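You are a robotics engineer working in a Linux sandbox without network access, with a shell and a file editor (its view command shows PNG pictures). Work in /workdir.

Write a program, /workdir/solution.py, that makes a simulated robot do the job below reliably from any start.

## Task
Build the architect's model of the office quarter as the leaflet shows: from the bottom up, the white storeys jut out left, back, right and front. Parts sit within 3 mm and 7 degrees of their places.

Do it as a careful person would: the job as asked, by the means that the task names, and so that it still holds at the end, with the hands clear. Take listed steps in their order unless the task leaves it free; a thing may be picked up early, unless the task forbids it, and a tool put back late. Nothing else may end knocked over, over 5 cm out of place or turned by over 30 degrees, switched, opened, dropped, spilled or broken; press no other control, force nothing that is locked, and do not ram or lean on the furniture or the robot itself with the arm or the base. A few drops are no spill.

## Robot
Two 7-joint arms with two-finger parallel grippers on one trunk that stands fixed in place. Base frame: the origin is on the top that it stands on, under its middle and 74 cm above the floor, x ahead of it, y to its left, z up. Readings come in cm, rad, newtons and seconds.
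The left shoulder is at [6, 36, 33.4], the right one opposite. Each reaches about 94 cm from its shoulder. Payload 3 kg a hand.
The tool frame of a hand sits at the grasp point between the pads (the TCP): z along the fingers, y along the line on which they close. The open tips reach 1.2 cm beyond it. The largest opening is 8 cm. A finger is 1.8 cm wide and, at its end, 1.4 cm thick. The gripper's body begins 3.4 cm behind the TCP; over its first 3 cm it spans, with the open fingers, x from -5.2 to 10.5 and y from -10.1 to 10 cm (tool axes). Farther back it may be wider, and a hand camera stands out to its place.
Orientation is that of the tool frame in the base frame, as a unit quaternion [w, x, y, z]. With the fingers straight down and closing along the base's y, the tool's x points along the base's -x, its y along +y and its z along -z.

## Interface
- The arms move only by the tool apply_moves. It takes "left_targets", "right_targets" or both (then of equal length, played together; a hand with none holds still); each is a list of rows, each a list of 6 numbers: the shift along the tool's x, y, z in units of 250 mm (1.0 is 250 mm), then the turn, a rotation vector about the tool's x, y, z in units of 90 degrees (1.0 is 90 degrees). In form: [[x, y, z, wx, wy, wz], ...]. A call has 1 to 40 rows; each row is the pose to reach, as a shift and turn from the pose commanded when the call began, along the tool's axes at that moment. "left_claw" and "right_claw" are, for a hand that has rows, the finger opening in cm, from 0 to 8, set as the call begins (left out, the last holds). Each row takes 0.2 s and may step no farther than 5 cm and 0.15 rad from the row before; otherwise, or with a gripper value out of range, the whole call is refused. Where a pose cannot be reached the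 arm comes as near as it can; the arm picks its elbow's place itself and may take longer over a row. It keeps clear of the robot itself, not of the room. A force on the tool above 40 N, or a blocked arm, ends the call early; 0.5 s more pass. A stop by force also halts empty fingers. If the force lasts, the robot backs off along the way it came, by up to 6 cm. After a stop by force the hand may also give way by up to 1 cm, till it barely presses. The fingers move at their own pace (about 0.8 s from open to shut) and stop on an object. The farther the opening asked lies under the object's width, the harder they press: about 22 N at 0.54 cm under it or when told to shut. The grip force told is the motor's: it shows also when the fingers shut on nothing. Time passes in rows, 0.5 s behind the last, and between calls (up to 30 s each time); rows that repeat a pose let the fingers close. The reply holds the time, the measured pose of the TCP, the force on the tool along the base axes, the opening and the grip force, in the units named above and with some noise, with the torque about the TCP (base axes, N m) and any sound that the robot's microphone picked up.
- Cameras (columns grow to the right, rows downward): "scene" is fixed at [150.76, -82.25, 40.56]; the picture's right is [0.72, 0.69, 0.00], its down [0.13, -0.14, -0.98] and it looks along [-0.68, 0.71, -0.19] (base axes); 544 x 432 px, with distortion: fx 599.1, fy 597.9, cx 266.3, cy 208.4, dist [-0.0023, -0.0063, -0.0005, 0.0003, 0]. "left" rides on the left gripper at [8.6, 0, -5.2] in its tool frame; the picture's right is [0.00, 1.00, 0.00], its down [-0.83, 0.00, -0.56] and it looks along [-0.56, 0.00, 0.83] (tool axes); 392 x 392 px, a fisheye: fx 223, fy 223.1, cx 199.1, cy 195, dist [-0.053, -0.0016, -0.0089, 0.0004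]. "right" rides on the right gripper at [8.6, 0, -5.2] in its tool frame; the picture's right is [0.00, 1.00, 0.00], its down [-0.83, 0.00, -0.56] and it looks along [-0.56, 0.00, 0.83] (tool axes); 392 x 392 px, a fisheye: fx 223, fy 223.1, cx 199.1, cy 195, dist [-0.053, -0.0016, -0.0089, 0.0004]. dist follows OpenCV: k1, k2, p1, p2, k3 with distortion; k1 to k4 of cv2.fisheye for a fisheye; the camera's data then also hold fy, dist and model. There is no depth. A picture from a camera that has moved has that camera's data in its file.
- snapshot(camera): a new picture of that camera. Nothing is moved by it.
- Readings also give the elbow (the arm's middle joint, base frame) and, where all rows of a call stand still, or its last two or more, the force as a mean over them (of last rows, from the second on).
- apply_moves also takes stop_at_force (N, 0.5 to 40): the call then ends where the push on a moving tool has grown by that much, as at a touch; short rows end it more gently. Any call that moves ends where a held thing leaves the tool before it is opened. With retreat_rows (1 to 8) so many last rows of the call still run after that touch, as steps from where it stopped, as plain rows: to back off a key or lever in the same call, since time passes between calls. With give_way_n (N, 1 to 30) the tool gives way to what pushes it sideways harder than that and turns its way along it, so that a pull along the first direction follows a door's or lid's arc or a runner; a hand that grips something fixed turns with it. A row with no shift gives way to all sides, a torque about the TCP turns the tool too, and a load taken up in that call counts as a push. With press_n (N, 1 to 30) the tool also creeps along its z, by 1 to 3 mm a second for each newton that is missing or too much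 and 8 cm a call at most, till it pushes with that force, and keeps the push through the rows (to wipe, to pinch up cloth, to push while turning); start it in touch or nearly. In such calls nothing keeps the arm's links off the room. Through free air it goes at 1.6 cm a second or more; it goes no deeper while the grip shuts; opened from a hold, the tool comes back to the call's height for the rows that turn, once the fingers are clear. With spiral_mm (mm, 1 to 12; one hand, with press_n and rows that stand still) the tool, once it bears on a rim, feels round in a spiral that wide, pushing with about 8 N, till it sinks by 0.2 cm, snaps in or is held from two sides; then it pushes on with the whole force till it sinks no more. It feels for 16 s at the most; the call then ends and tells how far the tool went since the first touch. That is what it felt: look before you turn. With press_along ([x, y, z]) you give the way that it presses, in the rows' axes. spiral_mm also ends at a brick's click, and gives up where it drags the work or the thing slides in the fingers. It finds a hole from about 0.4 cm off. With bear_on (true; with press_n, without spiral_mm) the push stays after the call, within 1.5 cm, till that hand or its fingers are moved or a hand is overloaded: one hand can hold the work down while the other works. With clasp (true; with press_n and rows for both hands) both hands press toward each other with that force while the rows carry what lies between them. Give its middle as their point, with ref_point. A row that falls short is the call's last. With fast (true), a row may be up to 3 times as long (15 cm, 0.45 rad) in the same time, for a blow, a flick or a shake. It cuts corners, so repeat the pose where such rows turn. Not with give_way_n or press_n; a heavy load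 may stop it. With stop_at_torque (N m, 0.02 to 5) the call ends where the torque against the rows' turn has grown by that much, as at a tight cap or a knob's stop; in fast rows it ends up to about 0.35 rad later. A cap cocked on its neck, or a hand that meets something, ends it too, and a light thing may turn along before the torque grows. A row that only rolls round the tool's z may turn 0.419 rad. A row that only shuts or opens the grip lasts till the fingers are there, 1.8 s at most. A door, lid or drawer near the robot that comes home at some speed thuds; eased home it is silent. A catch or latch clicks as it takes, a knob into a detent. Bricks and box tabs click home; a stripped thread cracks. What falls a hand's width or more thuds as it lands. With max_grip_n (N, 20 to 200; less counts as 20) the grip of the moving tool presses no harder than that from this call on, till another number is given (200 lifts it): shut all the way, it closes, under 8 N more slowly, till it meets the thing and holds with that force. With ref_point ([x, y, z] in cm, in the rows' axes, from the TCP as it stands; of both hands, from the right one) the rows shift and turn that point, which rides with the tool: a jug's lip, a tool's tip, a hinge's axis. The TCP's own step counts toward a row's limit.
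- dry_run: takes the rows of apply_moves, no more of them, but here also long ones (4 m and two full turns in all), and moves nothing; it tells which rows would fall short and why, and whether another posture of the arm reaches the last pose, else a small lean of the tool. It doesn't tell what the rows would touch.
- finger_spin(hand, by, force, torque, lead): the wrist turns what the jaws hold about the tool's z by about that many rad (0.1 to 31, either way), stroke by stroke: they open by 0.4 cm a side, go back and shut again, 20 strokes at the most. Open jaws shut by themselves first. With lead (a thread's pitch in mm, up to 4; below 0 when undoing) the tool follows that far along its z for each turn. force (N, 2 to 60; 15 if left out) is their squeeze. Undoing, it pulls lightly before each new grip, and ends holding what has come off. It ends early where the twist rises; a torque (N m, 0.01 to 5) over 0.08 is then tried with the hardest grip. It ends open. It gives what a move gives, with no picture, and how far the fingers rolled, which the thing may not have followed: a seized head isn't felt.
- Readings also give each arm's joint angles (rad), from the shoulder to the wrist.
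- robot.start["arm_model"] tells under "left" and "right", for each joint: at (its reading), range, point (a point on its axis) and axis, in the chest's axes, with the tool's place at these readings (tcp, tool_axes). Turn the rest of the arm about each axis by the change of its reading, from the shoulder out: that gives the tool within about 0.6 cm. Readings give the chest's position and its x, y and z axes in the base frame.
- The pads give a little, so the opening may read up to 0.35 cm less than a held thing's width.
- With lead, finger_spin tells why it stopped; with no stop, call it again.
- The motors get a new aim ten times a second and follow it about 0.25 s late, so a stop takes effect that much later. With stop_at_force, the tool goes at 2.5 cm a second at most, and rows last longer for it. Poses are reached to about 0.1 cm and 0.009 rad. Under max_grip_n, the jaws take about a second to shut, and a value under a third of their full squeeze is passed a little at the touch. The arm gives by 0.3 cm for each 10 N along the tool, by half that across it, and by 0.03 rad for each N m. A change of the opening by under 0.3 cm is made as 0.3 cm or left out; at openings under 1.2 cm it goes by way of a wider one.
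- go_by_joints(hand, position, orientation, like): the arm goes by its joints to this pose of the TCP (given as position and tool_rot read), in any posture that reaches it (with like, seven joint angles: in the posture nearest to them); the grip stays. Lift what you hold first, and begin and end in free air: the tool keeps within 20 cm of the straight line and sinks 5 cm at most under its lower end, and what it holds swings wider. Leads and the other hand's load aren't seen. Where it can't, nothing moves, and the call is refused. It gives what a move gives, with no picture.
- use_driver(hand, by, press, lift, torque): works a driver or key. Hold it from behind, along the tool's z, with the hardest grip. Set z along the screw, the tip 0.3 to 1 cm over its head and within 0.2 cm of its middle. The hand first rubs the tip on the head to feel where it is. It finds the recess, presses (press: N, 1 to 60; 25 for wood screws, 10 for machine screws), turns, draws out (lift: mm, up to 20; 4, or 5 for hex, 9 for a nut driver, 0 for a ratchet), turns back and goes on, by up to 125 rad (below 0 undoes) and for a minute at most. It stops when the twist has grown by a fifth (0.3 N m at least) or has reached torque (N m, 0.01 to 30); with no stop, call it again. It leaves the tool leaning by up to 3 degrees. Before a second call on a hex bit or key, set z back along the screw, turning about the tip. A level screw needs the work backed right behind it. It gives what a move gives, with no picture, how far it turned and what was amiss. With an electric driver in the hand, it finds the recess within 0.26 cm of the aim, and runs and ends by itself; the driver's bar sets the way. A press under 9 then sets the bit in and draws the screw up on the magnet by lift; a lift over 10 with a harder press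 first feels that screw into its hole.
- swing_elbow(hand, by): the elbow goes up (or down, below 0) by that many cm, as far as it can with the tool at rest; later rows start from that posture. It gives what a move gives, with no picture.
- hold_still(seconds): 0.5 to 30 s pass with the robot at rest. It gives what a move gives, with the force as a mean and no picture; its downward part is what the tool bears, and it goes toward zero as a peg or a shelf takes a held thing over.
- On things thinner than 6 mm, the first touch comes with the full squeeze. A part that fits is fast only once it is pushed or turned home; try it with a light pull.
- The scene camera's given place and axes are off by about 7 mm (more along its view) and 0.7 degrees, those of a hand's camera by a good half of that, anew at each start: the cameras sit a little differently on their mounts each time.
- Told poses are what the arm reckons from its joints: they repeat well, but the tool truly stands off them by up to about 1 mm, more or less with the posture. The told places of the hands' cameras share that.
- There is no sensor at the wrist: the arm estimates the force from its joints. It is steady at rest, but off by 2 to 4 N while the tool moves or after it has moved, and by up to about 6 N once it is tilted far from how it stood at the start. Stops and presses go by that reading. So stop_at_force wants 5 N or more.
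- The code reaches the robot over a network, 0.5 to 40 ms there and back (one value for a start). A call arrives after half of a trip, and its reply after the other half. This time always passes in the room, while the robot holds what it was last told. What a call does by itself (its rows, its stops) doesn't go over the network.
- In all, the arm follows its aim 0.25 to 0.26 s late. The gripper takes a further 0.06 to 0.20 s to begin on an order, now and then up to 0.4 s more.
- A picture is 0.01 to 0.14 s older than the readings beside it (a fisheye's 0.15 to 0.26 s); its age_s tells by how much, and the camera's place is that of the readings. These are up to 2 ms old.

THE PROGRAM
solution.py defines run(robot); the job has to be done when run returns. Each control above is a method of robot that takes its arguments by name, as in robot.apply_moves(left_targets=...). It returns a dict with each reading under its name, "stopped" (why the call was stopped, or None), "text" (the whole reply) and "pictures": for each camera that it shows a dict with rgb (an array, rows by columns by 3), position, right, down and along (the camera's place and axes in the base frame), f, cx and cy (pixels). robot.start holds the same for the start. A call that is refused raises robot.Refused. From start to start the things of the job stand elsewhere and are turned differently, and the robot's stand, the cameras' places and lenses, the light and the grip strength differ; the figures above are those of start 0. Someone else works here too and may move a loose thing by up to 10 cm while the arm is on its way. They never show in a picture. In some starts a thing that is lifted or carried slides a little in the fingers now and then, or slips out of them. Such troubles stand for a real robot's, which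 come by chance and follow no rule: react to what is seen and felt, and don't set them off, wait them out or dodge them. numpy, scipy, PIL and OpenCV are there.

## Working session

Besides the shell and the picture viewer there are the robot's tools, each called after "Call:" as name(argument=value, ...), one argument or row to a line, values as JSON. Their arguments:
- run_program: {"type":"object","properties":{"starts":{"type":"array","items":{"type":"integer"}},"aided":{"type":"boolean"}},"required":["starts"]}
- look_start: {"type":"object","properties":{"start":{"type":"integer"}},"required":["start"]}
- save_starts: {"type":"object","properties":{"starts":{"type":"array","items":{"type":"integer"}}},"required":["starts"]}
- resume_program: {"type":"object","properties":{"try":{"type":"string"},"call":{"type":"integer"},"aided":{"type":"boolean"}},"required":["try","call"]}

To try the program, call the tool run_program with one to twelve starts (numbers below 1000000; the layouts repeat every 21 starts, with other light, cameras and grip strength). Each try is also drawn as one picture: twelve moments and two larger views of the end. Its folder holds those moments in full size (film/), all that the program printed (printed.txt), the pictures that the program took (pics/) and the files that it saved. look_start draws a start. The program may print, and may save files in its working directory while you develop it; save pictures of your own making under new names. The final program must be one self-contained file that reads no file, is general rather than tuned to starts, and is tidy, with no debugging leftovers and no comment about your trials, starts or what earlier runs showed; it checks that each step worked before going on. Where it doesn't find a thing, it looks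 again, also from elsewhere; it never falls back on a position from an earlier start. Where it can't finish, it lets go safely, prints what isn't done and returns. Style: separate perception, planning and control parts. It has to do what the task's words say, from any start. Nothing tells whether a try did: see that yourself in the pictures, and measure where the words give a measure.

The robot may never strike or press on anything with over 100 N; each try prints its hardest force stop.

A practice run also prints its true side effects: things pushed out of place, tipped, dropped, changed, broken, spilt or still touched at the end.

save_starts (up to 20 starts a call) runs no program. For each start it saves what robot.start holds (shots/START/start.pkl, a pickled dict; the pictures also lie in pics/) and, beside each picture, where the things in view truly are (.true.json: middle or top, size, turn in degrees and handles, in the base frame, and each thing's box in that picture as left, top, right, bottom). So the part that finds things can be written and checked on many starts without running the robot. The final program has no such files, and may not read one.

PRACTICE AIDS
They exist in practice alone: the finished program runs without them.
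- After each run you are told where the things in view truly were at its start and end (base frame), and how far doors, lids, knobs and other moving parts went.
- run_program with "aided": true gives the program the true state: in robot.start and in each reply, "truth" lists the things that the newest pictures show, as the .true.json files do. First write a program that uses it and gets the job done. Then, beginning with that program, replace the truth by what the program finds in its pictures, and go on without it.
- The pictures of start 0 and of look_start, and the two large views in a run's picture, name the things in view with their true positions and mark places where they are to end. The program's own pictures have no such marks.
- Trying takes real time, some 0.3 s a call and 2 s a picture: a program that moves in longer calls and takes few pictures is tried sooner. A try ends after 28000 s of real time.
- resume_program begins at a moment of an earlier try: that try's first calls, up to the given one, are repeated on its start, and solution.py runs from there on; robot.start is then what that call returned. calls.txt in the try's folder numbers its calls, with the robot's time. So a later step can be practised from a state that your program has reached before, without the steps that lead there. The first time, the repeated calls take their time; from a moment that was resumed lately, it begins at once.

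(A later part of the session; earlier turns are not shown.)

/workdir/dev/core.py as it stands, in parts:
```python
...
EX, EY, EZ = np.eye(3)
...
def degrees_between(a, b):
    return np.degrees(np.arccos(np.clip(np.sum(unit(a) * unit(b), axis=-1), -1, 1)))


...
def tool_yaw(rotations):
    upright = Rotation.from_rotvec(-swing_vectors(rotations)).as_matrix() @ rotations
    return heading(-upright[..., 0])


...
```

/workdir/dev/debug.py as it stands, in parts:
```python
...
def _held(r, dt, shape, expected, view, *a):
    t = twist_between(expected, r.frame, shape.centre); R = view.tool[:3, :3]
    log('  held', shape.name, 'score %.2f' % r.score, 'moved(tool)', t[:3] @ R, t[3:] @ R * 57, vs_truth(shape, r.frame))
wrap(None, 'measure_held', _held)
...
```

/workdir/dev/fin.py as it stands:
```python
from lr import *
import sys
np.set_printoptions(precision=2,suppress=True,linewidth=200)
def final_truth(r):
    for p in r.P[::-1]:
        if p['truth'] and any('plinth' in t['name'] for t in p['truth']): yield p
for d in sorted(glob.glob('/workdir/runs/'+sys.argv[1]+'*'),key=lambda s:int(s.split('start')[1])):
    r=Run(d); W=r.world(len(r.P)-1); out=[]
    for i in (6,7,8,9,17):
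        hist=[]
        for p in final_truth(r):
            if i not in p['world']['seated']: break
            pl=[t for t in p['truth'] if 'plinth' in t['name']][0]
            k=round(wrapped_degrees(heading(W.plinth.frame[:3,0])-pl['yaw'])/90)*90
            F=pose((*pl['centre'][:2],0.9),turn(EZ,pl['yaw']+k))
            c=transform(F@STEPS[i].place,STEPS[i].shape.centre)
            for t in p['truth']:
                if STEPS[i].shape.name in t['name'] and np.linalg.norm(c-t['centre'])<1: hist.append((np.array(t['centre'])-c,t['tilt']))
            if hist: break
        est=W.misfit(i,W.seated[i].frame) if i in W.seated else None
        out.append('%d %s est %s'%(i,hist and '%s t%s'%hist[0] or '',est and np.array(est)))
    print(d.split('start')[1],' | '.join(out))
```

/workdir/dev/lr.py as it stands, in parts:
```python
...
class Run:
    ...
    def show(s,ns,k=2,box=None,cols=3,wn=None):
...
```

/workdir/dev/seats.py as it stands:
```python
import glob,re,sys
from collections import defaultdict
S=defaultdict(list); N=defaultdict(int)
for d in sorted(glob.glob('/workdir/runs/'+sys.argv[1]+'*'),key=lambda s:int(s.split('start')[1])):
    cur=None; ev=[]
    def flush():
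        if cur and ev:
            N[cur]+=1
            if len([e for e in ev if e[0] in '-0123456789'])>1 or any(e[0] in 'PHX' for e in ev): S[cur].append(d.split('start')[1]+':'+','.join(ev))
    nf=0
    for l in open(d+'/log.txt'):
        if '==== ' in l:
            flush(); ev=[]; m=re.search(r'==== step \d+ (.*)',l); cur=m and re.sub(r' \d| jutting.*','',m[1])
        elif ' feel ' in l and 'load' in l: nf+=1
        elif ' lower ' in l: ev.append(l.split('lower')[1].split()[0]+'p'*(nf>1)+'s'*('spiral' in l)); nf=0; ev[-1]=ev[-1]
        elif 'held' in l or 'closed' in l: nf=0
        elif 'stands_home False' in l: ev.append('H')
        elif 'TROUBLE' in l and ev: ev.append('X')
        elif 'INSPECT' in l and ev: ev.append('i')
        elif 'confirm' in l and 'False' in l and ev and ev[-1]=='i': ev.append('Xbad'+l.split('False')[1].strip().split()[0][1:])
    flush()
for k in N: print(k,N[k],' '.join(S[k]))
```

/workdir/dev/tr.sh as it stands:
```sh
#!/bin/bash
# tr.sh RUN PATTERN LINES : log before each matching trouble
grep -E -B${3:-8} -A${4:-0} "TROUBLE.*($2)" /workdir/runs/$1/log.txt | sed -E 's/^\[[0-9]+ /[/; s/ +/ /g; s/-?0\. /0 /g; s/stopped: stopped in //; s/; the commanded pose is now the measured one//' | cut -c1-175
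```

Call:
run_program(
  starts=[35,36,37,38,39,30,21,28,29,31,25,27],
  aided=true,
)

```text
start 35: the program ran to its end; ended at 1821 s after 783 calls; force stops 0; side effects: model spire is still touched; picture: runs/015_start35/film.png
truly, at the start (base frame, cm): site plinth middle [48.9, 12.0, 2.2], turned 90.0 degrees; lobby block middle [65.3, -7.9, 2.4], turned 95.0 degrees; jutting storey middle [65.6, -19.1, 2.5], turned 90.0 degrees; jutting storey middle [57.6, -19.3, 2.5], turned -90.0 degrees; jutting storey middle [57.0, -7.9, 2.5], turned 90.0 degrees; jutting storey middle [47.3, -22.5, 2.5], turned -67.0 degrees; roof garden middle [48.7, -8.0, 2.1], turned 82.0 degrees; tower top middle [36.4, -20.4, 1.8], turned -5.0 degrees; spire middle [73.3, 23.1, 0.7], turned 90.0 degrees; wing floor middle [68.2, 46.9, 2.3], turned -145.0 degrees; wing floor middle [57.1, 42.5, 2.3], turned 86.0 degrees; solar roof middle [47.2, 44.2, 1.7], turned -45.0 degrees; round hall middle [50.1, 28.6, 2.4], turned -20.0 degrees; dome middle [57.3, 28.5, 2.4], turned 178.0 degrees; footbridge middle [39.7, 39.5, 2.6], turned -93.0 degrees; model tree middle [68.2, 0.5, 2.0], turned 33.0 degrees
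truly, at the end (base frame, cm): site plinth middle [48.9, 11.9, 2.2], turned 90.0 degrees; lobby block middle [45.4, 5.9, 4.2], turned 180.0 degrees; jutting storey middle [45.4, 7.2, 11.3], turned 90.0 degrees; jutting storey middle [46.7, 5.9, 13.6], turned 0.0 degrees; jutting storey middle [44.1, 5.9, 8.9], turned 180.0 degrees; jutting storey middle [45.4, 4.6, 6.5], turned -90.0 degrees; roof garden middle [45.4, 5.9, 15.6], turned 89.0 degrees; tower top middle [45.4, 5.8, 17.3], turned -91.0 degrees; spire middle [52.8, -14.7, 16.3], turned -118.0 degrees; wing floor middle [42.9, 18.7, 6.1], turned 90.0 degrees; wing floor middle [42.9, 18.7, 4.1], turned -90.0 degrees; solar roof middle [42.9, 18.8, 7.5], turned -90.0 degrees; round hall middle [54.4, 19.7, 4.2], turned 90.0 degrees; dome middle [54.4, 19.7, 6.4], turned -146.0 degrees; footbridge middle [53.9, 11.9, 3.3], turned -90.0 degrees; model tree middle [56.2, 1.9, 4.1], turned -75.0 degrees
lower wing floor: the left hand has no clear way.
lower wing floor: the left hand has no clear way.
lower wing floor: the left hand has no clear way.
lower wing floor: the hand met something on its way to the wing floor.
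tree 1: the tree 1 cannot be seated as it is held.
While recovering: the tree slipped out of the fingers.
storey jutting right: the storey slipped out of the fingers.
spire: the spire is not where it was.
spire: the spire would not go home.
While recovering: the spire did not stay where it was put.
^^^^^
  File "solution.py", line 2677, in new
    t = time.process_time(); r = old(*a, **k)
                                 ~~~^^^^^^^^^
  File "solution.py", line 2005, in picture
    return View(self.robot.snapshot(camera=arm.side)["pictures"][arm.side], arm.camera, arm.tool, arm.opening)
                ~~~~~~~~~~~~~~~~~~~^^^^^^^^^^^^^^^^^
  File "solution.py", line 2664, in f
    if DBG['calls'] > 800 or time.time() - DBG['t0'] > 6300: raise RuntimeError('debug limit')
                                                             ^^^^^^^^^^^^^^^^^^^^^^^^^^^^^^^^^
RuntimeError: debug limit

6304 s, 784 calls, 219 pictures

start 36: the program ran to its end; ended at 1390 s after 584 calls; force stops 0; side effects: none; picture: runs/015_start36/film.png
truly, at the start (base frame, cm): site plinth middle [51.4, 9.2, 2.2], turned -91.0 degrees; lobby block middle [67.4, -9.2, 2.4], turned 103.0 degrees; jutting storey middle [67.1, -20.2, 2.5], turned 93.0 degrees; jutting storey middle [59.1, -20.8, 2.5], turned -87.0 degrees; jutting storey middle [58.0, -9.4, 2.5], turned 93.0 degrees; jutting storey middle [50.9, -21.2, 2.5], turned 96.0 degrees; roof garden middle [49.7, -10.0, 2.1], turned 85.0 degrees; tower top middle [39.5, -16.9, 2.1], turned -18.0 degrees; spire middle [74.1, 21.7, 0.7], turned 92.0 degrees; wing floor middle [66.8, 41.8, 2.3], turned -47.0 degrees; wing floor middle [55.2, 40.9, 2.3], turned 89.0 degrees; solar roof middle [49.0, 43.9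, 1.7], turned 92.0 degrees; round hall middle [66.9, 30.8, 2.4], turned -7.0 degrees; dome middle [51.5, 27.0, 2.4], turned -84.0 degrees; footbridge middle [41.4, 44.3, 2.6], turned 103.0 degrees; model tree middle [68.2, -2.5, 2.1], turned 166.0 degrees
truly, at the end (base frame, cm): site plinth middle [51.1, 9.3, 2.2], turned -89.0 degrees; lobby block middle [54.5, 15.4, 4.2], turned -179.0 degrees; jutting storey middle [53.3, 15.3, 13.6], turned -179.0 degrees; jutting storey middle [54.6, 14.1, 11.3], turned -89.0 degrees; jutting storey middle [54.6, 16.7, 6.5], turned 91.0 degrees; jutting storey middle [55.9, 15.4, 8.9], turned 1.0 degrees; roof garden middle [54.6, 15.4, 15.6], turned -179.0 degrees; tower top middle [54.7, 15.4, 17.3], turned 1.0 degrees; spire middle [54.7, 15.4, 20.4], turned -151.0 degrees; wing floor middle [57.2, 2.6, 4.1], turned -89.0 degrees; wing floor middle [57.1, 2.6, 6.1], turned 91.0 degrees; solar roof middle [57.1, 2.6, 7.5], turned -89.0 degrees; round hall middle [45.7, 1.4, 4.2], turned -28.0 degrees; dome middle [45.8, 1.5, 6.4], turned -109.0 degrees; footbridge middle [46.1, 9.3, 3.3], turned -89.0 degrees; model tree middle [43.6, 15.0, 4.1], turned -151.0 degrees
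upper wing floor: the tree is not where it was.
tree 1: it does not sit right.
tree 3: it does not sit right.
spire: it does not sit right.
tree 3: the left hand has no clear way.
tree 3: the left hand has no clear way.
tree 3: the left hand has no clear way.
tree 3: the left hand has no clear way.
tree 3: the left hand has no clear way.
tree 3: the left hand has no clear way.
tree 3: the left hand has no clear way.
tree 3: the left hand has no clear way.
tree 3: the left hand has no clear way.
tree 3: the left hand has no clear way.
tree 3: the left hand has no clear way.
Not done: tree 3.
5412 s, 584 calls, 160 pictures

start 37: the program ran to its end; ended at 1046 s after 468 calls; force stops 1, the hardest at 40 N; side effects: none; picture: runs/015_start37/film.png
truly, at the start (base frame, cm): site plinth middle [48.3, 15.4, 2.2], turned 90.0 degrees; lobby block middle [69.4, 2.4, 2.2], turned -89.0 degrees; jutting storey middle [66.3, -14.7, 2.5], turned -23.0 degrees; jutting storey middle [56.8, -15.9, 2.5], turned -90.0 degrees; jutting storey middle [56.3, -4.5, 2.5], turned 90.0 degrees; jutting storey middle [48.5, -15.8, 2.5], turned 93.0 degrees; roof garden middle [48.0, -4.6, 2.1], turned 82.0 degrees; tower top middle [39.9, -22.3, 1.9], turned 114.0 degrees; spire middle [60.1, 13.2, 2.1], turned -107.0 degrees; wing floor middle [67.0, 49.9, 2.3], turned -14.0 degrees; wing floor middle [56.7, 45.9, 2.3], turned 86.0 degrees; solar roof middle [48.4, 45.9, 1.7], turned 95.0 degrees; round hall middle [64.4, 34.9, 2.4], turned 90.0 degrees; dome middle [49.6, 35.7, 2.4], turned -79.0 degrees; footbridge middle [42.7, 38.0, 2.6], turned 96.0 degrees; model tree middle [62.3, 4.1, 2.3], turned -134.0 degrees
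truly, at the end (base frame, cm): site plinth middle [48.1, 15.4, 2.2], turned 89.0 degrees; lobby block middle [44.5, 9.5, 4.2], turned -1.0 degrees; jutting storey middle [44.5, 8.2, 6.5], turned -91.0 degrees; jutting storey middle [45.8, 9.4, 13.6], turned -1.0 degrees; jutting storey middle [43.2, 9.5, 8.9], turned 179.0 degrees; jutting storey middle [44.5, 10.8, 11.3], turned 89.0 degrees; roof garden middle [44.5, 9.4, 15.6], turned 89.0 degrees; tower top middle [44.5, 9.4, 17.3], turned -1.0 degrees; spire middle [44.5, 9.4, 20.4], turned -121.0 degrees; wing floor middle [42.3, 22.2, 6.1], turned -91.0 degrees; wing floor middle [42.2, 22.2, 4.1], turned -91.0 degrees; solar roof middle [42.3, 22.2, 7.5], turned -91.0 degrees; round hall middle [53.7, 23.0, 4.2], turned 87.0 degrees; dome middle [53.7, 23.0, 6.4], turned -97.0 degrees; footbridge middle [53.1, 15.2, 3.3], turned 89.0 degrees; model tree middle [55.3, 9.4, 4.1], turned 44.0 degrees
tree 3: the tree is not where it was.
Checking: the left arm did not get through: stopped in row 11 (left hand): the arm was blocked; the commanded pose is now the measured one.
The model is built.
3973 s, 468 calls, 122 pictures

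start 38: the program ran to its end; ended at 1050 s after 493 calls; force stops 0; side effects: none; picture: runs/015_start38/film.png
truly, at the start (base frame, cm): site plinth middle [49.0, 12.8, 2.2], turned 90.0 degrees; lobby block middle [65.0, -9.4, 2.4], turned 159.0 degrees; jutting storey middle [65.5, -18.4, 2.5], turned 90.0 degrees; jutting storey middle [57.8, -18.8, 2.5], turned 95.0 degrees; jutting storey middle [57.0, -7.1, 2.5], turned 90.0 degrees; jutting storey middle [49.2, -18.4, 2.5], turned 93.0 degrees; roof garden middle [47.9, -8.1, 2.1], turned -64.0 degrees; tower top middle [36.0, -19.8, 1.7], turned -66.0 degrees; spire middle [48.1, 29.7, 3.7], turned 38.0 degrees; wing floor middle [65.5, 43.3, 2.3], turned 93.0 degrees; wing floor middle [57.3, 43.3, 2.3], turned 86.0 degrees; solar roof middle [49.0, 43.3, 1.7], turned 95.0 degrees; round hall middle [70.1, 32.0, 2.2], turned -81.0 degrees; dome middle [59.3, 32.9, 2.4], turned 139.0 degrees; footbridge middle [39.1, 33.1, 2.6], turned -120.0 degrees; model tree middle [68.2, -0.8, 2.1], turned -16.0 degrees
truly, at the end (base frame, cm): site plinth middle [48.9, 12.8, 2.2], turned 90.0 degrees; lobby block middle [45.5, 6.9, 4.2], turned 180.0 degrees; jutting storey middle [45.5, 8.2, 11.3], turned 89.0 degrees; jutting storey middle [46.8, 6.9, 13.6], turned 0.0 degrees; jutting storey middle [44.2, 6.9, 8.9], turned -180.0 degrees; jutting storey middle [45.5, 5.6, 6.5], turned -90.0 degrees; roof garden middle [45.5, 6.8, 15.6], turned -90.0 degrees; tower top middle [45.5, 6.8, 17.3], turned -90.0 degrees; spire middle [45.5, 6.8, 20.4], turned 91.0 degrees; wing floor middle [43.0, 19.6, 6.1], turned 90.0 degrees; wing floor middle [43.0, 19.6, 4.1], turned -90.0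 degrees; solar roof middle [43.1, 19.6, 7.5], turned -90.0 degrees; round hall middle [54.5, 20.6, 4.2], turned -96.0 degrees; dome middle [54.5, 20.6, 6.4], turned 122.0 degrees; footbridge middle [53.9, 12.8, 3.3], turned 90.0 degrees; model tree middle [56.3, 7.0, 4.1], turned 75.0 degrees
tree 2: the hand met something on its way to the tree.
The model is built.
3470 s, 493 calls, 134 pictures

start 39: the program ran to its end; ended at 896 s after 442 calls; force stops 0; side effects: none; picture: runs/015_start39/film.png
truly, at the start (base frame, cm): site plinth middle [49.0, 12.8, 2.2], turned 90.0 degrees; lobby block middle [68.0, -6.2, 2.4], turned 141.0 degrees; jutting storey middle [67.3, -19.9, 2.5], turned -174.0 degrees; jutting storey middle [57.5, -18.5, 2.5], turned -90.0 degrees; jutting storey middle [57.0, -7.1, 2.5], turned 90.0 degrees; jutting storey middle [49.2, -18.4, 2.5], turned 93.0 degrees; roof garden middle [48.7, -7.2, 2.1], turned 82.0 degrees; tower top middle [40.3, -21.2, 2.1], turned -77.0 degrees; spire middle [69.4, 10.7, 3.7], turned -131.0 degrees; wing floor middle [69.4, 49.6, 2.2], turned -122.0 degrees; wing floor middle [57.3, 43.3, 2.3], turned 86.0 degrees; solar roof middle [49.4, 41.4, 1.7], turned 116.0 degrees; round hall middle [65.0, 32.3, 2.4], turned 90.0 degrees; dome middle [49.3, 30.0, 2.4], turned -50.0 degrees; footbridge middle [41.6, 40.0, 2.6], turned -78.0 degrees; model tree middle [70.5, 6.6, 2.5], turned 174.0 degrees
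truly, at the end (base frame, cm): site plinth middle [49.0, 12.8, 2.2], turned 90.0 degrees; lobby block middle [45.5, 6.8, 4.2], turned 180.0 degrees; jutting storey middle [45.5, 5.6, 6.5], turned -90.0 degrees; jutting storey middle [46.8, 6.9, 13.6], turned 0.0 degrees; jutting storey middle [44.2, 6.9, 8.9], turned -180.0 degrees; jutting storey middle [45.5, 8.2, 11.3], turned 90.0 degrees; roof garden middle [45.5, 6.8, 15.6], turned 90.0 degrees; tower top middle [45.5, 6.8, 17.3], turned 0.0 degrees; spire middle [45.5, 6.8, 20.4], turned -146.0 degrees; wing floor middle [43.0, 19.6, 6.1], turned 90.0 degrees; wing floor middle [43.0, 19.6, 4.1], turned -90.0 degrees; solar roof middle [43.0, 19.6, 7.5], turned 90.0 degrees; round hall middle [54.5, 20.5, 4.2], turned 82.0 degrees; dome middle [54.5, 20.5, 6.4], turned 47.0 degrees; footbridge middle [54.0, 12.8, 3.3], turned -90.0 degrees; model tree middle [48.6, 19.8, 4.1], turned 30.0 degrees
The model is built.
3290 s, 442 calls, 115 pictures

start 30: the program ran to its end; ended at 1033 s after 475 calls; force stops 0; side effects: none; picture: runs/015_start30/film.png
truly, at the start (base frame, cm): site plinth middle [49.2, 8.1, 2.2], turned 88.0 degrees; lobby block middle [67.6, -13.4, 2.4], turned 179.0 degrees; jutting storey middle [64.4, -23.8, 2.5], turned 88.0 degrees; jutting storey middle [56.5, -22.3, 2.5], turned 71.0 degrees; jutting storey middle [56.4, -12.2, 2.5], turned 88.0 degrees; jutting storey middle [48.2, -23.1, 2.5], turned 91.0 degrees; roof garden middle [48.1, -11.9, 2.1], turned 80.0 degrees; tower top middle [38.7, -11.3, 2.1], turned 150.0 degrees; spire middle [63.0, 5.7, 3.7], turned 40.0 degrees; wing floor middle [67.0, 41.8, 2.3], turned -63.0 degrees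; wing floor middle [58.7, 38.2, 2.3], turned 84.0 degrees; solar roof middle [51.8, 38.5, 1.7], turned -89.0 degrees; round hall middle [66.0, 26.9, 2.4], turned 88.0 degrees; dome middle [58.5, 26.5, 2.4], turned -155.0 degrees; footbridge middle [40.7, 30.8, 2.6], turned -65.0 degrees; model tree middle [73.7, -0.9, 1.1], turned 90.0 degrees
truly, at the end (base frame, cm): site plinth middle [49.1, 8.0, 2.2], turned 88.0 degrees; lobby block middle [45.4, 2.2, 4.2], turned -92.0 degrees; jutting storey middle [45.4, 0.9, 6.5], turned -92.0 degrees; jutting storey middle [44.2, 2.3, 8.9], turned 178.0 degrees; jutting storey middle [45.5, 3.5, 11.3], turned 88.0 degrees; jutting storey middle [46.8, 2.2, 13.6], turned -2.0 degrees; roof garden middle [45.4, 2.2, 15.6], turned 88.0 degrees; tower top middle [45.4, 2.2, 17.3], turned -92.0 degrees; spire middle [45.4, 2.2, 20.4], turned 3.0 degrees; wing floor middle [43.4, 15.0, 4.1], turned -92.0 degrees; wing floor middle [43.5, 15.0, 6.1], turned -92.0 degrees; solar roof middle [43.5, 15.0, 7.5], turned -92.0 degrees; round hall middle [54.9, 15.6, 4.2], turned 80.0 degrees; dome middle [55.0, 15.6, 6.4], turned 179.0 degrees; footbridge middle [54.1, 7.9, 3.3], turned -92.0 degrees; model tree middle [52.1, -2.0, 4.1], turned -18.0 degrees
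tree 2: the tree slipped out of the fingers.
The model is built.
3524 s, 475 calls, 129 pictures

start 21: the program ran to its end; ended at 995 s after 474 calls; force stops 0; side effects: none; picture: runs/015_start21/film.png
truly, at the start (base frame, cm): site plinth middle [49.0, 12.8, 2.2], turned 90.0 degrees; lobby block middle [65.9, -5.8, 2.4], turned 25.0 degrees; jutting storey middle [65.5, -18.4, 2.5], turned 90.0 degrees; jutting storey middle [57.3, -16.1, 2.5], turned -7.0 degrees; jutting storey middle [57.0, -7.1, 2.5], turned 90.0 degrees; jutting storey middle [49.2, -18.4, 2.5], turned 93.0 degrees; roof garden middle [48.7, -7.2, 2.1], turned 82.0 degrees; tower top middle [36.8, -15.0, 1.9], turned -68.0 degrees; spire middle [69.9, 3.8, 2.8], turned -36.0 degrees; wing floor middle [67.2, 45.2, 2.3], turned -16.0 degrees; wing floor middle [57.0, 47.2, 2.3], turned 115.0 degrees; solar roof middle [49.0, 43.3, 1.7], turned 95.0 degrees; round hall middle [65.8, 33.5, 2.4], turned 160.0 degrees; dome middle [57.1, 30.5, 2.4], turned 161.0 degrees; footbridge middle [42.2, 39.7, 2.6], turned 76.0 degrees; model tree middle [55.5, -24.6, 2.5], turned -163.0 degrees
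truly, at the end (base frame, cm): site plinth middle [49.0, 12.8, 2.2], turned 90.0 degrees; lobby block middle [45.5, 6.8, 4.2], turned 90.0 degrees; jutting storey middle [45.6, 8.2, 11.3], turned 91.0 degrees; jutting storey middle [45.6, 5.5, 6.5], turned -90.0 degrees; jutting storey middle [44.3, 6.8, 8.9], turned -180.0 degrees; jutting storey middle [46.9, 6.9, 13.6], turned 0.0 degrees; roof garden middle [45.6, 6.8, 15.6], turned 90.0 degrees; tower top middle [45.6, 6.8, 17.3], turned 0.0 degrees; spire middle [45.6, 6.7, 20.4], turned -43.0 degrees; wing floor middle [43.1, 19.6, 6.1], turned -90.0 degrees; wing floor middle [43.1, 19.6, 4.1], turned 90.0 degrees; solar roof middle [43.1, 19.6, 7.5], turned -90.0 degrees; round hall middle [54.6, 20.6, 4.2], turned 78.0 degrees; dome middle [54.6, 20.5, 6.4], turned 122.0 degrees; footbridge middle [54.0, 12.8, 3.3], turned -90.0 degrees; model tree middle [48.6, 19.8, 4.1], turned -12.0 degrees
The model is built.
3395 s, 474 calls, 126 pictures

start 28: the program ran to its end; ended at 1197 s after 535 calls; force stops 0; side effects: none; picture: runs/015_start28/film.png
truly, at the start (base frame, cm): site plinth middle [49.0, 12.8, 2.2], turned 90.0 degrees; lobby block middle [65.3, -7.2, 2.4], turned 95.0 degrees; jutting storey middle [65.5, -18.4, 2.5], turned 90.0 degrees; jutting storey middle [57.5, -18.5, 2.5], turned -90.0 degrees; jutting storey middle [57.0, -7.1, 2.5], turned 90.0 degrees; jutting storey middle [48.9, -22.2, 2.5], turned -124.0 degrees; roof garden middle [47.6, -12.7, 2.1], turned 133.0 degrees; tower top middle [33.7, -14.7, 1.2], turned 12.0 degrees; spire middle [71.9, 7.3, 0.6], turned -103.0 degrees; wing floor middle [65.5, 43.3, 2.3], turned 93.0 degrees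; wing floor middle [57.3, 43.3, 2.3], turned 86.0 degrees; solar roof middle [48.0, 49.7, 1.7], turned -117.0 degrees; round hall middle [70.5, 25.5, 2.1], turned 120.0 degrees; dome middle [70.6, 12.7, 2.1], turned 174.0 degrees; footbridge middle [39.6, 35.7, 2.6], turned -18.0 degrees; model tree middle [68.0, 17.3, 2.3], turned 132.0 degrees
truly, at the end (base frame, cm): site plinth middle [48.9, 12.8, 2.2], turned 90.0 degrees; lobby block middle [45.4, 6.8, 4.2], turned 180.0 degrees; jutting storey middle [45.4, 8.1, 11.3], turned 90.0 degrees; jutting storey middle [46.7, 6.8, 13.6], turned 0.0 degrees; jutting storey middle [44.1, 6.8, 8.9], turned 180.0 degrees; jutting storey middle [45.4, 5.5, 6.5], turned -90.0 degrees; roof garden middle [45.4, 6.7, 15.6], turned 179.0 degrees; tower top middle [45.4, 6.7, 17.3], turned -1.0 degrees; spire middle [45.4, 6.7, 20.4], turned 30.0 degrees; wing floor middle [43.1, 19.6, 6.1], turned 90.0 degrees; wing floor middle [43.0, 19.6, 4.1], turned -90.0 degrees; solar roof middle [43.1, 19.6, 7.5], turned -90.0 degrees; round hall middle [54.5, 20.6, 4.2], turned 71.0 degrees; dome middle [54.6, 20.6, 6.4], turned 179.0 degrees; footbridge middle [53.9, 12.7, 3.3], turned -90.0 degrees; model tree middle [56.3, 6.9, 4.1], turned 57.0 degrees
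tree 3: it does not sit right.
The model is built.
4295 s, 535 calls, 140 pictures

start 29: the program ran to its end; ended at 1238 s after 567 calls; force stops 0; side effects: none; picture: runs/015_start29/film.png
truly, at the start (base frame, cm): site plinth middle [44.1, 18.5, 2.2], turned 91.0 degrees; lobby block middle [64.5, 4.0, 2.4], turned 168.0 degrees; jutting storey middle [61.1, -12.4, 2.5], turned 91.0 degrees; jutting storey middle [53.1, -12.6, 2.5], turned -89.0 degrees; jutting storey middle [52.5, -1.2, 2.5], turned 91.0 degrees; jutting storey middle [43.7, -15.1, 2.5], turned -10.0 degrees; roof garden middle [44.2, -1.5, 2.1], turned 83.0 degrees; tower top middle [35.0, -16.6, 2.1], turned 73.0 degrees; spire middle [60.6, 48.6, 3.7], turned 169.0 degrees; wing floor middle [58.3, 55.5, 2.3], turned -93.0 degrees; wing floor middle [51.9, 49.1, 2.3], turned 87.0 degrees; solar roof middle [43.6, 49.0, 1.7], turned 96.0 degrees; round hall middle [60.3, 43.1, 2.4], turned 33.0 degrees; dome middle [47.9, 38.0, 2.4], turned -2.0 degrees; footbridge middle [29.2, 37.0, 1.0], turned 89.0 degrees; model tree middle [57.0, 12.5, 2.1], turned 173.0 degrees
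truly, at the end (base frame, cm): site plinth middle [44.2, 18.6, 2.2], turned 91.0 degrees; lobby block middle [40.9, 12.5, 4.2], turned -89.0 degrees; jutting storey middle [40.9, 13.8, 11.3], turned 91.0 degrees; jutting storey middle [40.9, 11.3, 6.5], turned -89.0 degrees; jutting storey middle [39.6, 12.5, 8.9], turned -179.0 degrees; jutting storey middle [42.2, 12.6, 13.6], turned 1.0 degrees; roof garden middle [40.9, 12.5, 15.6], turned 91.0 degrees; tower top middle [40.9, 12.5, 17.3], turned 91.0 degrees; spire middle [41.0, 12.5, 20.4], turned 124.0 degrees; wing floor middle [38.1, 25.2, 6.1], turned -89.0 degrees; wing floor middle [38.1, 25.2, 4.1], turned 91.0 degrees; solar roof middle [38.1, 25.2, 7.5], turned 91.0 degrees; round hall middle [49.5, 26.5, 4.2], turned 98.0 degrees; dome middle [49.5, 26.5, 6.4], turned -27.0 degrees; footbridge middle [49.2, 18.6, 3.3], turned 91.0 degrees; model tree middle [51.7, 12.9, 4.1], turned -104.0 degrees
upper wing floor: it does not sit right.
round hall: the tree is not where it was.
tree 2: it does not sit right.
The model is built.
4540 s, 567 calls, 157 pictures

start 31: the program ran to its end; ended at 1613 s after 708 calls; force stops 0; side effects: none; picture: runs/015_start31/film.png
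truly, at the start (base frame, cm): site plinth middle [47.6, 9.3, 2.2], turned -3.0 degrees; lobby block middle [69.4, -7.4, 2.4], turned -115.0 degrees; jutting storey middle [65.5, -18.3, 2.5], turned 90.0 degrees; jutting storey middle [57.5, -18.4, 2.5], turned -90.0 degrees; jutting storey middle [58.6, -7.4, 2.5], turned 96.0 degrees; jutting storey middle [49.2, -18.2, 2.5], turned 93.0 degrees; roof garden middle [48.7, -7.0, 2.1], turned 82.0 degrees; tower top middle [36.3, -10.9, 1.8], turned 139.0 degrees; spire middle [61.1, 2.7, 2.2], turned 55.0 degrees; wing floor middle [66.3, 41.3, 2.3], turned -161.0 degrees; wing floor middle [57.6, 43.4, 2.3], turned 86.0 degrees; solar roof middle [47.4, 45.9, 1.7], turned -163.0 degrees; round hall middle [65.2, 32.4, 2.4], turned 90.0 degrees; dome middle [51.7, 27.9, 2.4], turned 124.0 degrees; footbridge middle [39.2, 30.2, 2.6], turned -44.0 degrees; model tree middle [68.2, -0.4, 2.0], turned 131.0 degrees
truly, at the end (base frame, cm): site plinth middle [47.6, 9.3, 2.2], turned -3.0 degrees; lobby block middle [41.8, 13.0, 4.2], turned 177.0 degrees; jutting storey middle [41.8, 11.7, 13.6], turned -93.0 degrees; jutting storey middle [43.2, 13.0, 11.3], turned -3.0 degrees; jutting storey middle [40.5, 13.1, 6.5], turned 177.0 degrees; jutting storey middle [41.9, 14.4, 8.9], turned 87.0 degrees; roof garden middle [41.9, 13.0, 15.6], turned 87.0 degrees; tower top middle [41.9, 13.0, 17.3], turned 177.0 degrees; spire middle [41.9, 13.0, 20.4], turned 24.0 degrees; wing floor middle [54.8, 14.8, 4.1], turned 177.0 degrees; wing floor middle [54.8, 14.8, 6.1], turned -3.0 degrees; solar roof middle [54.8, 14.8, 7.5], turned 177.0 degrees; round hall middle [55.1, 3.4, 4.2], turned 31.0 degrees; dome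 middle [55.2, 3.3, 6.4], turned 117.0 degrees; footbridge middle [47.4, 4.2, 3.3], turned 177.0 degrees; model tree middle [68.2, -0.4, 2.1], turned 131.0 degrees
tree 3: the hand met something on its way to the tree.
tree 3: the hand met something on its way to the tree.
tree 3: the storey is not where it was.
tree 3: the hand met something on its way to the tree.
tree 3: the hand met something on its way to the tree.
tree 3: the hand met something on its way to the tree.
Not done: tree 4.
4956 s, 708 calls, 227 pictures

start 25: the program ran to its end; ended at 1135 s after 512 calls; force stops 0; side effects: none; picture: runs/015_start25/film.png
truly, at the start (base frame, cm): site plinth middle [47.4, 16.1, 2.2], turned 89.0 degrees; lobby block middle [66.4, -3.1, 2.4], turned 174.0 degrees; jutting storey middle [63.4, -15.4, 2.5], turned 89.0 degrees; jutting storey middle [55.4, -15.4, 2.5], turned -91.0 degrees; jutting storey middle [55.1, -4.0, 2.5], turned 89.0 degrees; jutting storey middle [47.1, -15.1, 2.5], turned 92.0 degrees; roof garden middle [47.3, -6.6, 2.1], turned 0.0 degrees; tower top middle [40.1, -12.1, 2.1], turned 60.0 degrees; spire middle [67.1, 13.3, 3.7], turned -156.0 degrees; wing floor middle [65.1, 44.1, 2.3], turned 177.0 degrees; wing floor middle [56.3, 46.4, 2.3], turned 85.0 degrees; solar roof middle [47.4, 45.1, 1.7], turned 45.0 degrees; round hall middle [63.8, 35.3, 2.4], turned 89.0 degrees; dome middle [55.3, 35.5, 2.4], turned 89.0 degrees; footbridge middle [38.0, 36.7, 2.2], turned -6.0 degrees; model tree middle [67.1, 8.2, 2.0], turned 169.0 degrees
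truly, at the end (base frame, cm): site plinth middle [47.5, 16.0, 2.2], turned 89.0 degrees; lobby block middle [43.9, 10.1, 4.2], turned -91.0 degrees; jutting storey middle [42.7, 10.1, 8.9], turned 179.0 degrees; jutting storey middle [43.9, 8.7, 6.5], turned -91.0 degrees; jutting storey middle [45.3, 10.0, 13.6], turned -1.0 degrees; jutting storey middle [44.0, 11.3, 11.3], turned 89.0 degrees; roof garden middle [44.0, 10.0, 15.6], turned 89.0 degrees; tower top middle [44.0, 10.0, 17.3], turned 89.0 degrees; spire middle [44.1, 10.1, 20.4], turned 169.0 degrees; wing floor middle [41.6, 22.8, 4.1], turned 89.0 degrees; wing floor middle [41.7, 22.8, 6.1], turned -91.0 degrees; solar roof middle [41.7, 22.8, 7.5], turned -91.0 degrees; round hall middle [53.1, 23.7, 4.2], turned 163.0 degrees; dome middle [53.1, 23.7, 6.4], turned 71.0 degrees; footbridge middle [52.5, 15.9, 3.3], turned -91.0 degrees; model tree middle [50.8, 5.9, 4.1], turned -106.0 degrees
upper wing floor: the wing floor is not where it was.
The model is built.
4114 s, 512 calls, 142 pictures

start 27: the program ran to its end; ended at 1022 s after 458 calls; force stops 0; side effects: none; picture: runs/015_start27/film.png
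truly, at the start (base frame, cm): site plinth middle [49.0, 12.8, 2.2], turned 90.0 degrees; lobby block middle [67.9, -10.4, 2.4], turned -3.0 degrees; jutting storey middle [65.5, -18.4, 2.5], turned 90.0 degrees; jutting storey middle [57.5, -18.5, 2.5], turned -90.0 degrees; jutting storey middle [57.0, -7.1, 2.5], turned 90.0 degrees; jutting storey middle [49.2, -18.4, 2.5], turned 93.0 degrees; roof garden middle [48.7, -7.2, 2.1], turned 82.0 degrees; tower top middle [42.5, -8.0, 2.1], turned -78.0 degrees; spire middle [63.2, 13.6, 3.7], turned 176.0 degrees; wing floor middle [66.9, 50.1, 2.2], turned 138.0 degrees; wing floor middle [56.6, 44.6, 2.3], turned 100.0 degrees; solar roof middle [49.0, 43.3, 1.7], turned 95.0 degrees; round hall middle [70.9, 36.7, 2.0], turned -145.0 degrees; dome middle [56.5, 32.3, 2.4], turned 90.0 degrees; footbridge middle [42.0, 42.0, 2.6], turned -63.0 degrees; model tree middle [70.4, 17.8, 2.5], turned 82.0 degrees
truly, at the end (base frame, cm): site plinth middle [49.0, 12.8, 2.2], turned 90.0 degrees; lobby block middle [45.5, 6.9, 4.2], turned 0.0 degrees; jutting storey middle [45.5, 8.2, 11.3], turned 90.0 degrees; jutting storey middle [45.6, 5.6, 6.5], turned -90.0 degrees; jutting storey middle [44.2, 6.8, 8.9], turned -180.0 degrees; jutting storey middle [46.9, 6.8, 13.6], turned 0.0 degrees; roof garden middle [45.5, 6.8, 15.6], turned 0.0 degrees; tower top middle [45.5, 6.8, 17.3], turned 0.0 degrees; spire middle [45.6, 6.8, 20.4], turned 166.0 degrees; wing floor middle [43.0, 19.6, 6.1], turned 90.0 degrees; wing floor middle [43.0, 19.6, 4.1], turned 90.0 degrees; solar roof middle [43.0, 19.6, 7.5], turned -90.0 degrees; round hall middle [54.5, 20.6, 4.2], turned -147.0 degrees; dome middle [54.5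, 20.7, 6.4], turned 90.0 degrees; footbridge middle [54.0, 12.8, 3.3], turned -90.0 degrees; model tree middle [48.6, 19.8, 4.1], turned -73.0 degrees
upper wing floor: the wing floor slipped out of the fingers.
The model is built.
3501 s, 458 calls, 130 pictures
```

```bash
cd /workdir
python3 dev/seats.py 015_ | cut -c1-900; cd dev; OMP_NUM_THREADS=1 python3 fin.py 015_ 2>&1 | cut -c1-200; cat seg.sh
```

```text
lower wing floor 12 25:0.47p,-0.06,wing
upper wing floor 13 21:0.50p,-0.01 29:0.59p,0.22p,i,Xbad1.17,wing,wing
solar roof 12 
round hall 12 
dome 12 
footbridge 12 37:1.27,1.26,0.84ps,0.32ps,0.31p,0.33p,0.31p,0.29p,-0.23
tree 51 21:1.10,-0.00s 21:1.10,0.00ps 21:1.10,-0.00s 25:1.10,-0.15s 27:1.10,-0.00s 28:-0.08,i,Xbad0.23 28:1.10,-0.14s,i,Xbad1.07 29:1.10,-0.09s 29:1.10,0.00s,i,Xbad0.37 30:1.10,-0.18s,i,Xbad0.29 35:0.00,H 36:1.10,0.00s 36:1.10,-0.17s 36:1.10,-0.19s
lobby block 12 25:0.47p,-0.02 39:0.53p,0.53p,0.01s
storey 48 36:0.42p,-0.00
roof garden 12 
tower top 12 
spire 13 35:0.00,H,0.90,0.90,0.90,0.90,0.90,0.90,0.90,0.90,0.90,0.90,0.90,0.90,0.90,0.90,0.90,0.90,0.90,X 36:0.00,H,-0.26
21 6 [-0. -0. -0.] t0 est [0.03 1.37] | 7  est [0.28 1.69] | 8  est [0.07 1.44] | 9  est [0.07 1.06] | 17 [ 0.1 -0.1 -0. ] t0 est [0.03 1.  ]
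25 6  est [0.07 0.91] | 7  est [0.03 1.13] | 8 [ 0.08 -0.04  0.  ] t0 est [0.1  0.98] | 9  est [0.03 1.14] | 17 [ 0.2   0.04 -0.  ] t0 est [0.09 0.54]
27 6 [-0. -0. -0.] t0 est [0.05 1.04] | 7  est [0.05 1.56] | 8  est [0.13 1.29] | 9  est [0.1 1.1] | 17 [ 0.1 -0.  -0. ] t0 est [0.04 0.76]
28 6  est [0.24 1.58] | 7  est [0.13 1.43] | 8  est [0.06 1.26] | 9 [ 0.  -0.1 -0. ] t0 est [0.06 1.24] | 17 [ 0.  -0.1 -0. ] t0 est [0.06 0.18]
29 6  est [0.07 1.2 ] | 7  est [0.08 1.12] | 8  est [0.05 1.17] | 9 [-0.   -0.03  0.  ] t0 est [0.05 1.29] | 17 [ 0.19 -0.04 -0.  ] t0 est [0.11 0.57]
30 6  est [0.27 1.02] | 7  est [0.02 1.23] | 8 [-0.05  0.11  0.  ] t0 est [0.08 1.18] | 9  est [0.05 1.28] | 17 [ 0.01  0.07 -0.  ] t0 est [0.05 0.42]
31 6  est [0.09 0.35] | 7  est [0.03 0.94] | 8  est [0.02 1.27] | 9  est None | 17 [ 0.11 -0.11  0.  ] t0 est [0.03 0.15]
35 6  est [0.04 1.73] | 7 [-0.1  0.  -0. ] t0 est [0.02 1.44] | 8  est [0.04 1.5 ] | 9  est [0.05 1.11] | 17  est None
36 6  est [0.08 0.98] | 7  est [0.37 1.4 ] | 8  est None | 9 [0.   0.03 0.  ] t0 est [0.14 1.65] | 17 [ 0.21  0.04 -0.  ] t0 est [0.18 1.07]
37 6  est [0.06 1.18] | 7  est [0.03 1.32] | 8  est [0.07 1.52] | 9 [-0.1  -0.07  0.  ] t0 est [0.13 0.95] | 17 [ 0.   -0.06 -0.  ] t0 est [0.08 0.48]
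38 6  est [0.1  0.37] | 7  est [0.06 1.55] | 8  est [0.17 1.02] | 9 [ 0.  0. -0.] t0 est [0.05 0.98] | 17 [ 0.1 -0.  -0. ] t0 est [0.13 0.86]
39 6 [-0. -0. -0.] t0 est [0.07 0.34] | 7  est [0.04 0.89] | 8  est [0.08 1.06] | 9  est [0.07 1.  ] | 17 [ 0. -0. -0.] t0 est [0.14 0.92]
#!/bin/bash
# seg.sh RUN FROMCALL TOCALL : compact log segment
awk -v a=$2 -v b=$3 '/^\[[0-9]+ c/{c=substr($2,2)+0} c>=a && c<=b' /workdir/runs/$1/log.txt | grep -v "stopped: stopped in row.*force on the tool ch" | grep -vE "${4:-zzzz}" | sed -E 's/^\[[0-9]+ /[/; s/ +/ /g; s/-?0\. /0 /g' | cut -c1-${5:-170}
```

```bash
cd /workdir && grep -n -B1 -A9 "spire: it\|INSPECT spire" runs/015_start36/log.txt | head -5 | cut -c1-100; awk '/==== step 17/{f=1} f' runs/015_start36/log.txt | sed 's/^\[[0-9]* /[/; s/moved(tool)//; s/truth //' | grep -v "stopped: \|relieved\|plinth True" | cut -c1-170 | head -75
```

```text
540-[4163 c487 p133]   confirm spire False [0.15 0.51]
541:[4163 c487 p133] INSPECT spire
542-[4165 c487 p133] route left None 2.6s [50.   49.99 30.39]
543-[4165 c487 p133] UNWIND left [45.61 12.89 17.17] [-0.14  0.03  0.79  2.54 -1.04  0.71 -1.95]
544-[4183 c489 p133]   elbow left [ 0.73 -0.34 -0.01  2.43 -0.7   1.05 -2.38]
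[c405 p110] ==== step 17 spire
[c405 p110] PLAN spire cost 14.9 seats True 4.2s
      pick left c3.0 tcp [74.73 21.77  1.46] lean 1 yaw -178 w0.5 o2.3 hold [0.78 0.   3.4 ]
      drop left c12.0 tcp [54.61 14.6  20.95] lean 90 yaw -89 w0.5 o2.3 hold [0.78 0.   3.4 ]
[c408 p111]   track spire score 0.25 (was 0.36) seen 59 moved [ 0.1  -0.01 -0.   -0.    0.37 -0.85] d [ 0.11  0.03 -0.01] tilt 90/91.8 dyaw 0.0
[c410 p111]   feel False left to go [0.06 0.   0.02] F [-0.2 -0.8 -0.7] 
[c411 p112]   track spire score 0.27 (was 0.36) seen 114 moved [ 0.07 -0.01 -0.01  0.06  0.46  0.07] d [ 0.18  0.02 -0.02] tilt 90/92.3 dyaw 0.0
[c413 p112]   feel False left to go [-0.05 -0.02 -0.02] F [ 0.4 -0.7 -0.1] 
[c414 p112]   closed True 0.38 38.4
[c417 p113]   held spire score 0.19  [-0.01  0.   -0.  ] [ 0.01 -0.43  0.9 ] d [0.01 0.04 0.12] tilt 2/1.0 dyaw -0.0
[c417 p113]   track tower top score 0.28 (was 0.40) seen 11 moved [ 0.01 -0.02 -0.    0.08  0.04  0.15] d [ 0.01  0.07 -0.04] tilt 0/0.1 dyaw 0.1
[c419 p113]   feel True left to go [-0.04  0.04 -0.55] F [ 0.9 -0.8  1.6] load [54.65 15.32 17.8 ] lean 0.2 yaw -89.3
[c419 p113]   lower 0.00 
[c420 p114]   held spire score 0.34  [ 0.32 -0.01  0.51] [ 0.32 53.6   0.61] d [0.03 0.53 0.28] tilt 2/53.8 dyaw 0.0
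[c420 p114]   stands_home False [ 0.01 -1.44 -0.82] 53.8
[c422 p115]   held spire score 0.28  [0. 0. 0.] [0.06 0.18 0.05] d [-0.01  0.54  0.29] tilt 2/54.0 dyaw 0.0
[c422 p115]   track tower top score 0.22 (was 0.40) seen 14 moved [ 0.03  0.01  0.   -0.12  0.08  1.05] d [ 0.03 -0.02 -0.04] tilt 0/0.2 dyaw 1.1
[c424 p115]   feel False left to go [ 0.04 -0.06 -0.04] F [-1.  -0.6 -1. ] load [54.58 15.42 17.29] lean 0.2 yaw -89.1
[c424 p115]   lower -0.26 
[c425 p116]   held spire score 0.23  [-0.01  0.   -0.  ] [-0.05 -0.18 -0.03] d [-0.01  0.52 -0.21] tilt 52/0.4 dyaw 0.0
[c425 p116]   stands_home True [ 0.02 -0.03  0.28] 0.4
[c429 p117]   track spire score 0.31 (was 0.36) seen 30 moved [ 0.06 -0.08  0.   -0.42  0.29 -0.  ] d [ 0.09 -0.91  1.38] tilt 99/0.5 dyaw -0.0
[c429 p117]   confirm spire True [0.15 0.51]
[c429 p117] ==== check_model
[c438 p121]   track solar roof score 0.47 (was 0.61) seen 340 moved [-0.15  0.14 -0.03  0.05 -0.45  0.28] d [ 0.02  0.08 -0.08] tilt 0/0.4 dyaw 0.1
[c438 p121]   confirm solar roof True [0.14 0.59]
[c438 p121]   track dome score 0.62 (was 0.63) seen 125 moved [ 0.07  0.09 -0.01  0.25  0.06  0.28] d [ 0.01  0.01 -0.  ] tilt 0/0.4 dyaw 0.0
[c438 p121]   confirm dome True [0.09 0.43]
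[c438 p121]   track footbridge score 0.42 (was 0.50) seen 116 moved [-0.    0.03 -0.02  0.09 -0.21 -0.  ] d [ 0.03 -0.   -0.08] tilt 0/0.1 dyaw -0.0
[c438 p121]   confirm footbridge True [0.05 0.35]
[c438 p121]   track tree score 0.52 (was 0.60) seen 83 moved [-0.22 -0.25 -0.02  0.9  -1.   -0.13] far
[c438 p121]   confirm tree 1 False [0.37 1.07]
[c438 p121] INSPECT tree 1
[c445 p123]   elbow left [-0.32 -0.22  0.01  2.4   0.01  0.97 -1.89]
[c447 p124]   track tree score 0.46 (was 0.60) seen 93 moved [ 0.03 -0.01 -0.01  0.95 -1.45 -0.12] far
[c447 p124]   confirm tree 1 False [0.39 2.53]
[c456 p127]   elbow left [-0.28 -0.22 -0.03  2.4  -0.01  0.96 -1.87]
[c458 p128]   track tree score 0.52 (was 0.60) seen 84 moved [ 0.01 -0.02  0.    0.27 -0.81 -0.06] far
[c458 p128]   track tree score 0.55 (was 0.58) seen 83 moved [-0.26 -0.26 -0.01  1.54 -0.58  0.08] far
[c458 p128]   confirm tree 2 False [0.39 0.68]
[c458 p128] INSPECT tree 2
[c465 p131]   track tree score 0.51 (was 0.58) seen 95 moved [-0.    0.01 -0.    0.3  -0.3  -0.11] far
[c465 p131]   confirm tree 2 False [0.39 1.  ]
[c465 p131]   track tree score 0.56 (was 0.61) seen 65 moved [ 0.23  0.34 -0.01 -1.07  1.43  0.  ] far
[c465 p131]   confirm tree 3 False [0.41 2.94]
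[c465 p131] INSPECT tree 3
[c467 p131]   elbow right [-0.17 -0.27 -0.02  2.44  0.    0.96 -1.75]
[c469 p132] route left None 4.3s [44.31 17.96 11.44]
[c469 p132] route left None 3.3s [50.   49.99 30.39]
[c469 p132] UNWIND left [49.08 24.58 17.91] [ 0.28 -0.08  0.01  2.7   0.76  0.31 -3.34]
[c471 p132]   elbow left [ 0.13 -0.47  0.07  2.55  0.38  0.82 -2.96]
[c471 p132] route left None 2.3s [50.   49.99 30.39]
[c471 p132] route left None 2.6s [50.   49.99 30.39]
[c471 p132] UNWIND left [49.06 24.57 36.01] [ 0.13 -0.47  0.07  2.55  0.38  0.82 -2.96]
[c473 p132]   elbow left [ 0.16 -0.47  0.03  2.55  0.36  0.81 -2.95]
[c473 p132] route left None 2.4s [50.   49.99 30.39]
[c473 p132] route left None 3.2s [44.56 19.47 14.5 ]
[c473 p132] route left None 2.7s [50.   49.99 30.39]
[c473 p132] UNWIND left [49.05 24.57 36.01] [ 0.16 -0.47  0.03  2.55  0.36  0.81 -2.95]
[c475 p132]   elbow left [ 0.21 -0.47 -0.02  2.56  0.33  0.81 -2.93]
[c475 p132] route left None 2.7s [50.   49.99 30.39]
[c475 p132] route left None 3.4s [43.58 18.05 14.04]
[c475 p132] route left None 2.7s [50.   49.99 30.39]
[c475 p132] UNWIND left [49.05 24.6  36.  ] [ 0.21 -0.47 -0.02  2.56  0.33  0.81 -2.93]
[c477 p132]   elbow left [ 0.21 -0.47 -0.02  2.56  0.33  0.81 -2.93]
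[c477 p132] route left None 2.7s [50.   49.99 30.39]
[c477 p132] route left None 2.9s [43.88 19.62 18.35]
[c477 p132] route left None 2.4s [50.   49.99 30.39]
[c477 p132] UNWIND left [49.06 24.58 36.01] [ 0.21 -0.47 -0.02  2.56  0.33  0.81 -2.93]
[c479 p132]   elbow left [ 0.21 -0.47 -0.02  2.56  0.33  0.81 -2.93]
[c479 p132] route left None 2.6s [50.   49.99 30.39]
[c479 p132] route left None 3.3s [42.77 18.17 17.93]
[c479 p132] route left None 2.6s [50.   49.99 30.39]
[c479 p132] UNWIND left [49.06 24.58 36.01] [ 0.21 -0.47 -0.02  2.56  0.33  0.81 -2.93]
[c481 p132]   elbow left [ 0.21 -0.47 -0.02  2.56  0.33  0.81 -2.93]
```

```bash
cd /workdir && grep -n "blocked\|above 40\|40 N" runs/015_start*/log.txt | grep -v TROUBLE | cut -c1-200; grep -c "route .* None" runs/015_start*/log.txt | tr '\n' ' '; grep -c UNWIND runs/015_start*/log.txt | tr '\n' ' '; echo; bash dev/tr.sh 015_start37 "was blocked" 6 | cut -c1-200 | head -12; cd dev; cat > t_x.py <<'E'
from lr import *
r=Run('015_start37')
for n,p in enumerate(r.P):
    if 'check_model' in p['caller'] or n>len(r.P)-9: q=p['arms'][p['side']]; print(n,p['call'],p['side'],q['tool'][:3,3],q['joints'],'yaw %.0f lean %.0f'%(tool_yaw(q['tool'][:3,:3]),degrees_between(q['tool'][:3,2],-EZ)),p['caller'][-3:])
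r=Run('015_start36'); r.show([112,113,114],k=2,box=None)
E
OMP_NUM_THREADS=1 python3 t_x.py
```

```text
runs/015_start37/log.txt:159:[1301 c174 p53]    stopped: stopped in row 10 (left hand): the force on the tool passed  .. at 40 N (the readings are from after the stop); the commanded pose is now the m
runs/015_start37/log.txt:523:[3863 c456 p118]    stopped: stopped in row 11 (left hand): the arm was blocked; the comm .. ped in row 11 (left hand): the arm was blocked; the commanded pose is now the 
runs/015_start21/log.txt:0 runs/015_start25/log.txt:0 runs/015_start27/log.txt:0 runs/015_start28/log.txt:6 runs/015_start29/log.txt:2 runs/015_start30/log.txt:0 runs/015_start31/log.txt:4 runs/015_start35/log.txt:21 runs/015_start36/log.txt:48 runs/015_start37/log.txt:0 runs/015_start38/log.txt:1 runs/015_start39/log.txt:0 runs/015_start21/log.txt:0 runs/015_start25/log.txt:0 runs/015_start27/log.txt:0 runs/015_start28/log.txt:5 runs/015_start29/log.txt:2 runs/015_start30/log.txt:0 runs/015_start31/log.txt:3 runs/015_start35/log.txt:8 runs/015_start36/log.txt:11 runs/015_start37/log.txt:0 runs/015_start38/log.txt:0 runs/015_start39/log.txt:0 
[c448 p115] relieved (0.15, array([0., 0.])) F 1.0
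[c451 p116] plinth True 0.54 seen 56 [48.12 15.31 0.9 ] lean 0.0 yaw 88.9
[c451 p116] track spire score 0.28 (was 0.45) seen 50 moved [-0.15 0.05 0 -0.46 0.12 0.05] truth d [-0.05 0.05 0 ] tilt 0/0.5 dyaw 0.0
[c451 p116] confirm spire True [0.08 0.48]
[c451 p116] ==== check_model
[c456 p118] row 11 (left hand): the arm was blocked; the comm .. ped in row 11 (left hand): the arm was blocked
[c456 p118] TROUBLE the left arm did not get through: stopped in row 11 (left hand): the arm was blocked [42.13 16.22 27.82]
114 447 left [45.23  9.57 19.95] [0.045 0.665 0.328 1.717 0.482 1.913 0.564] yaw 15 lean 75 ['carry_out', 'seat', 'stands_home']
115 451 left [51.8  11.15 21.98] [0.033 0.808 0.312 1.407 0.454 2.08  0.625] yaw 15 lean 75 ['build', 'try_step', 'carry_out']
116 453 left [55.62 21.65 23.25] [-0.337  0.154  0.604  2.147  0.007  1.054 -1.927] yaw -126 lean 12 ['check_model', 'look_around', 'look']
117 455 left [41.8  22.82 23.39] [-0.293 -0.473  0.632  2.761  0.668  0.787 -0.815] yaw -36 lean 12 ['check_model', 'look_around', 'look']
118 460 left [43.45 23.34 13.28] [-0.431 -0.003  0.581  2.728  1.417  0.721  1.229] yaw 134 lean 43 ['look_again', 'look_around', 'look']
119 462 left [42.03 21.73 14.09] [-0.367  0.023  0.571  2.615  0.719  0.852 -0.082] yaw 17 lean 32 ['look_again', 'look_around', 'look']
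120 465 right [38.64 16.48 14.76] [ 0.695  0.592  0.464  1.766 -0.649  1.138  0.077] yaw 81 lean 22 ['look_again', 'look_around', 'look']
121 467 right [45.91 16.42 14.74] [ 0.557  0.862  0.532  1.314 -0.389  1.459 -0.604] yaw 99 lean 22 ['look_again', 'look_around', 'look']
```

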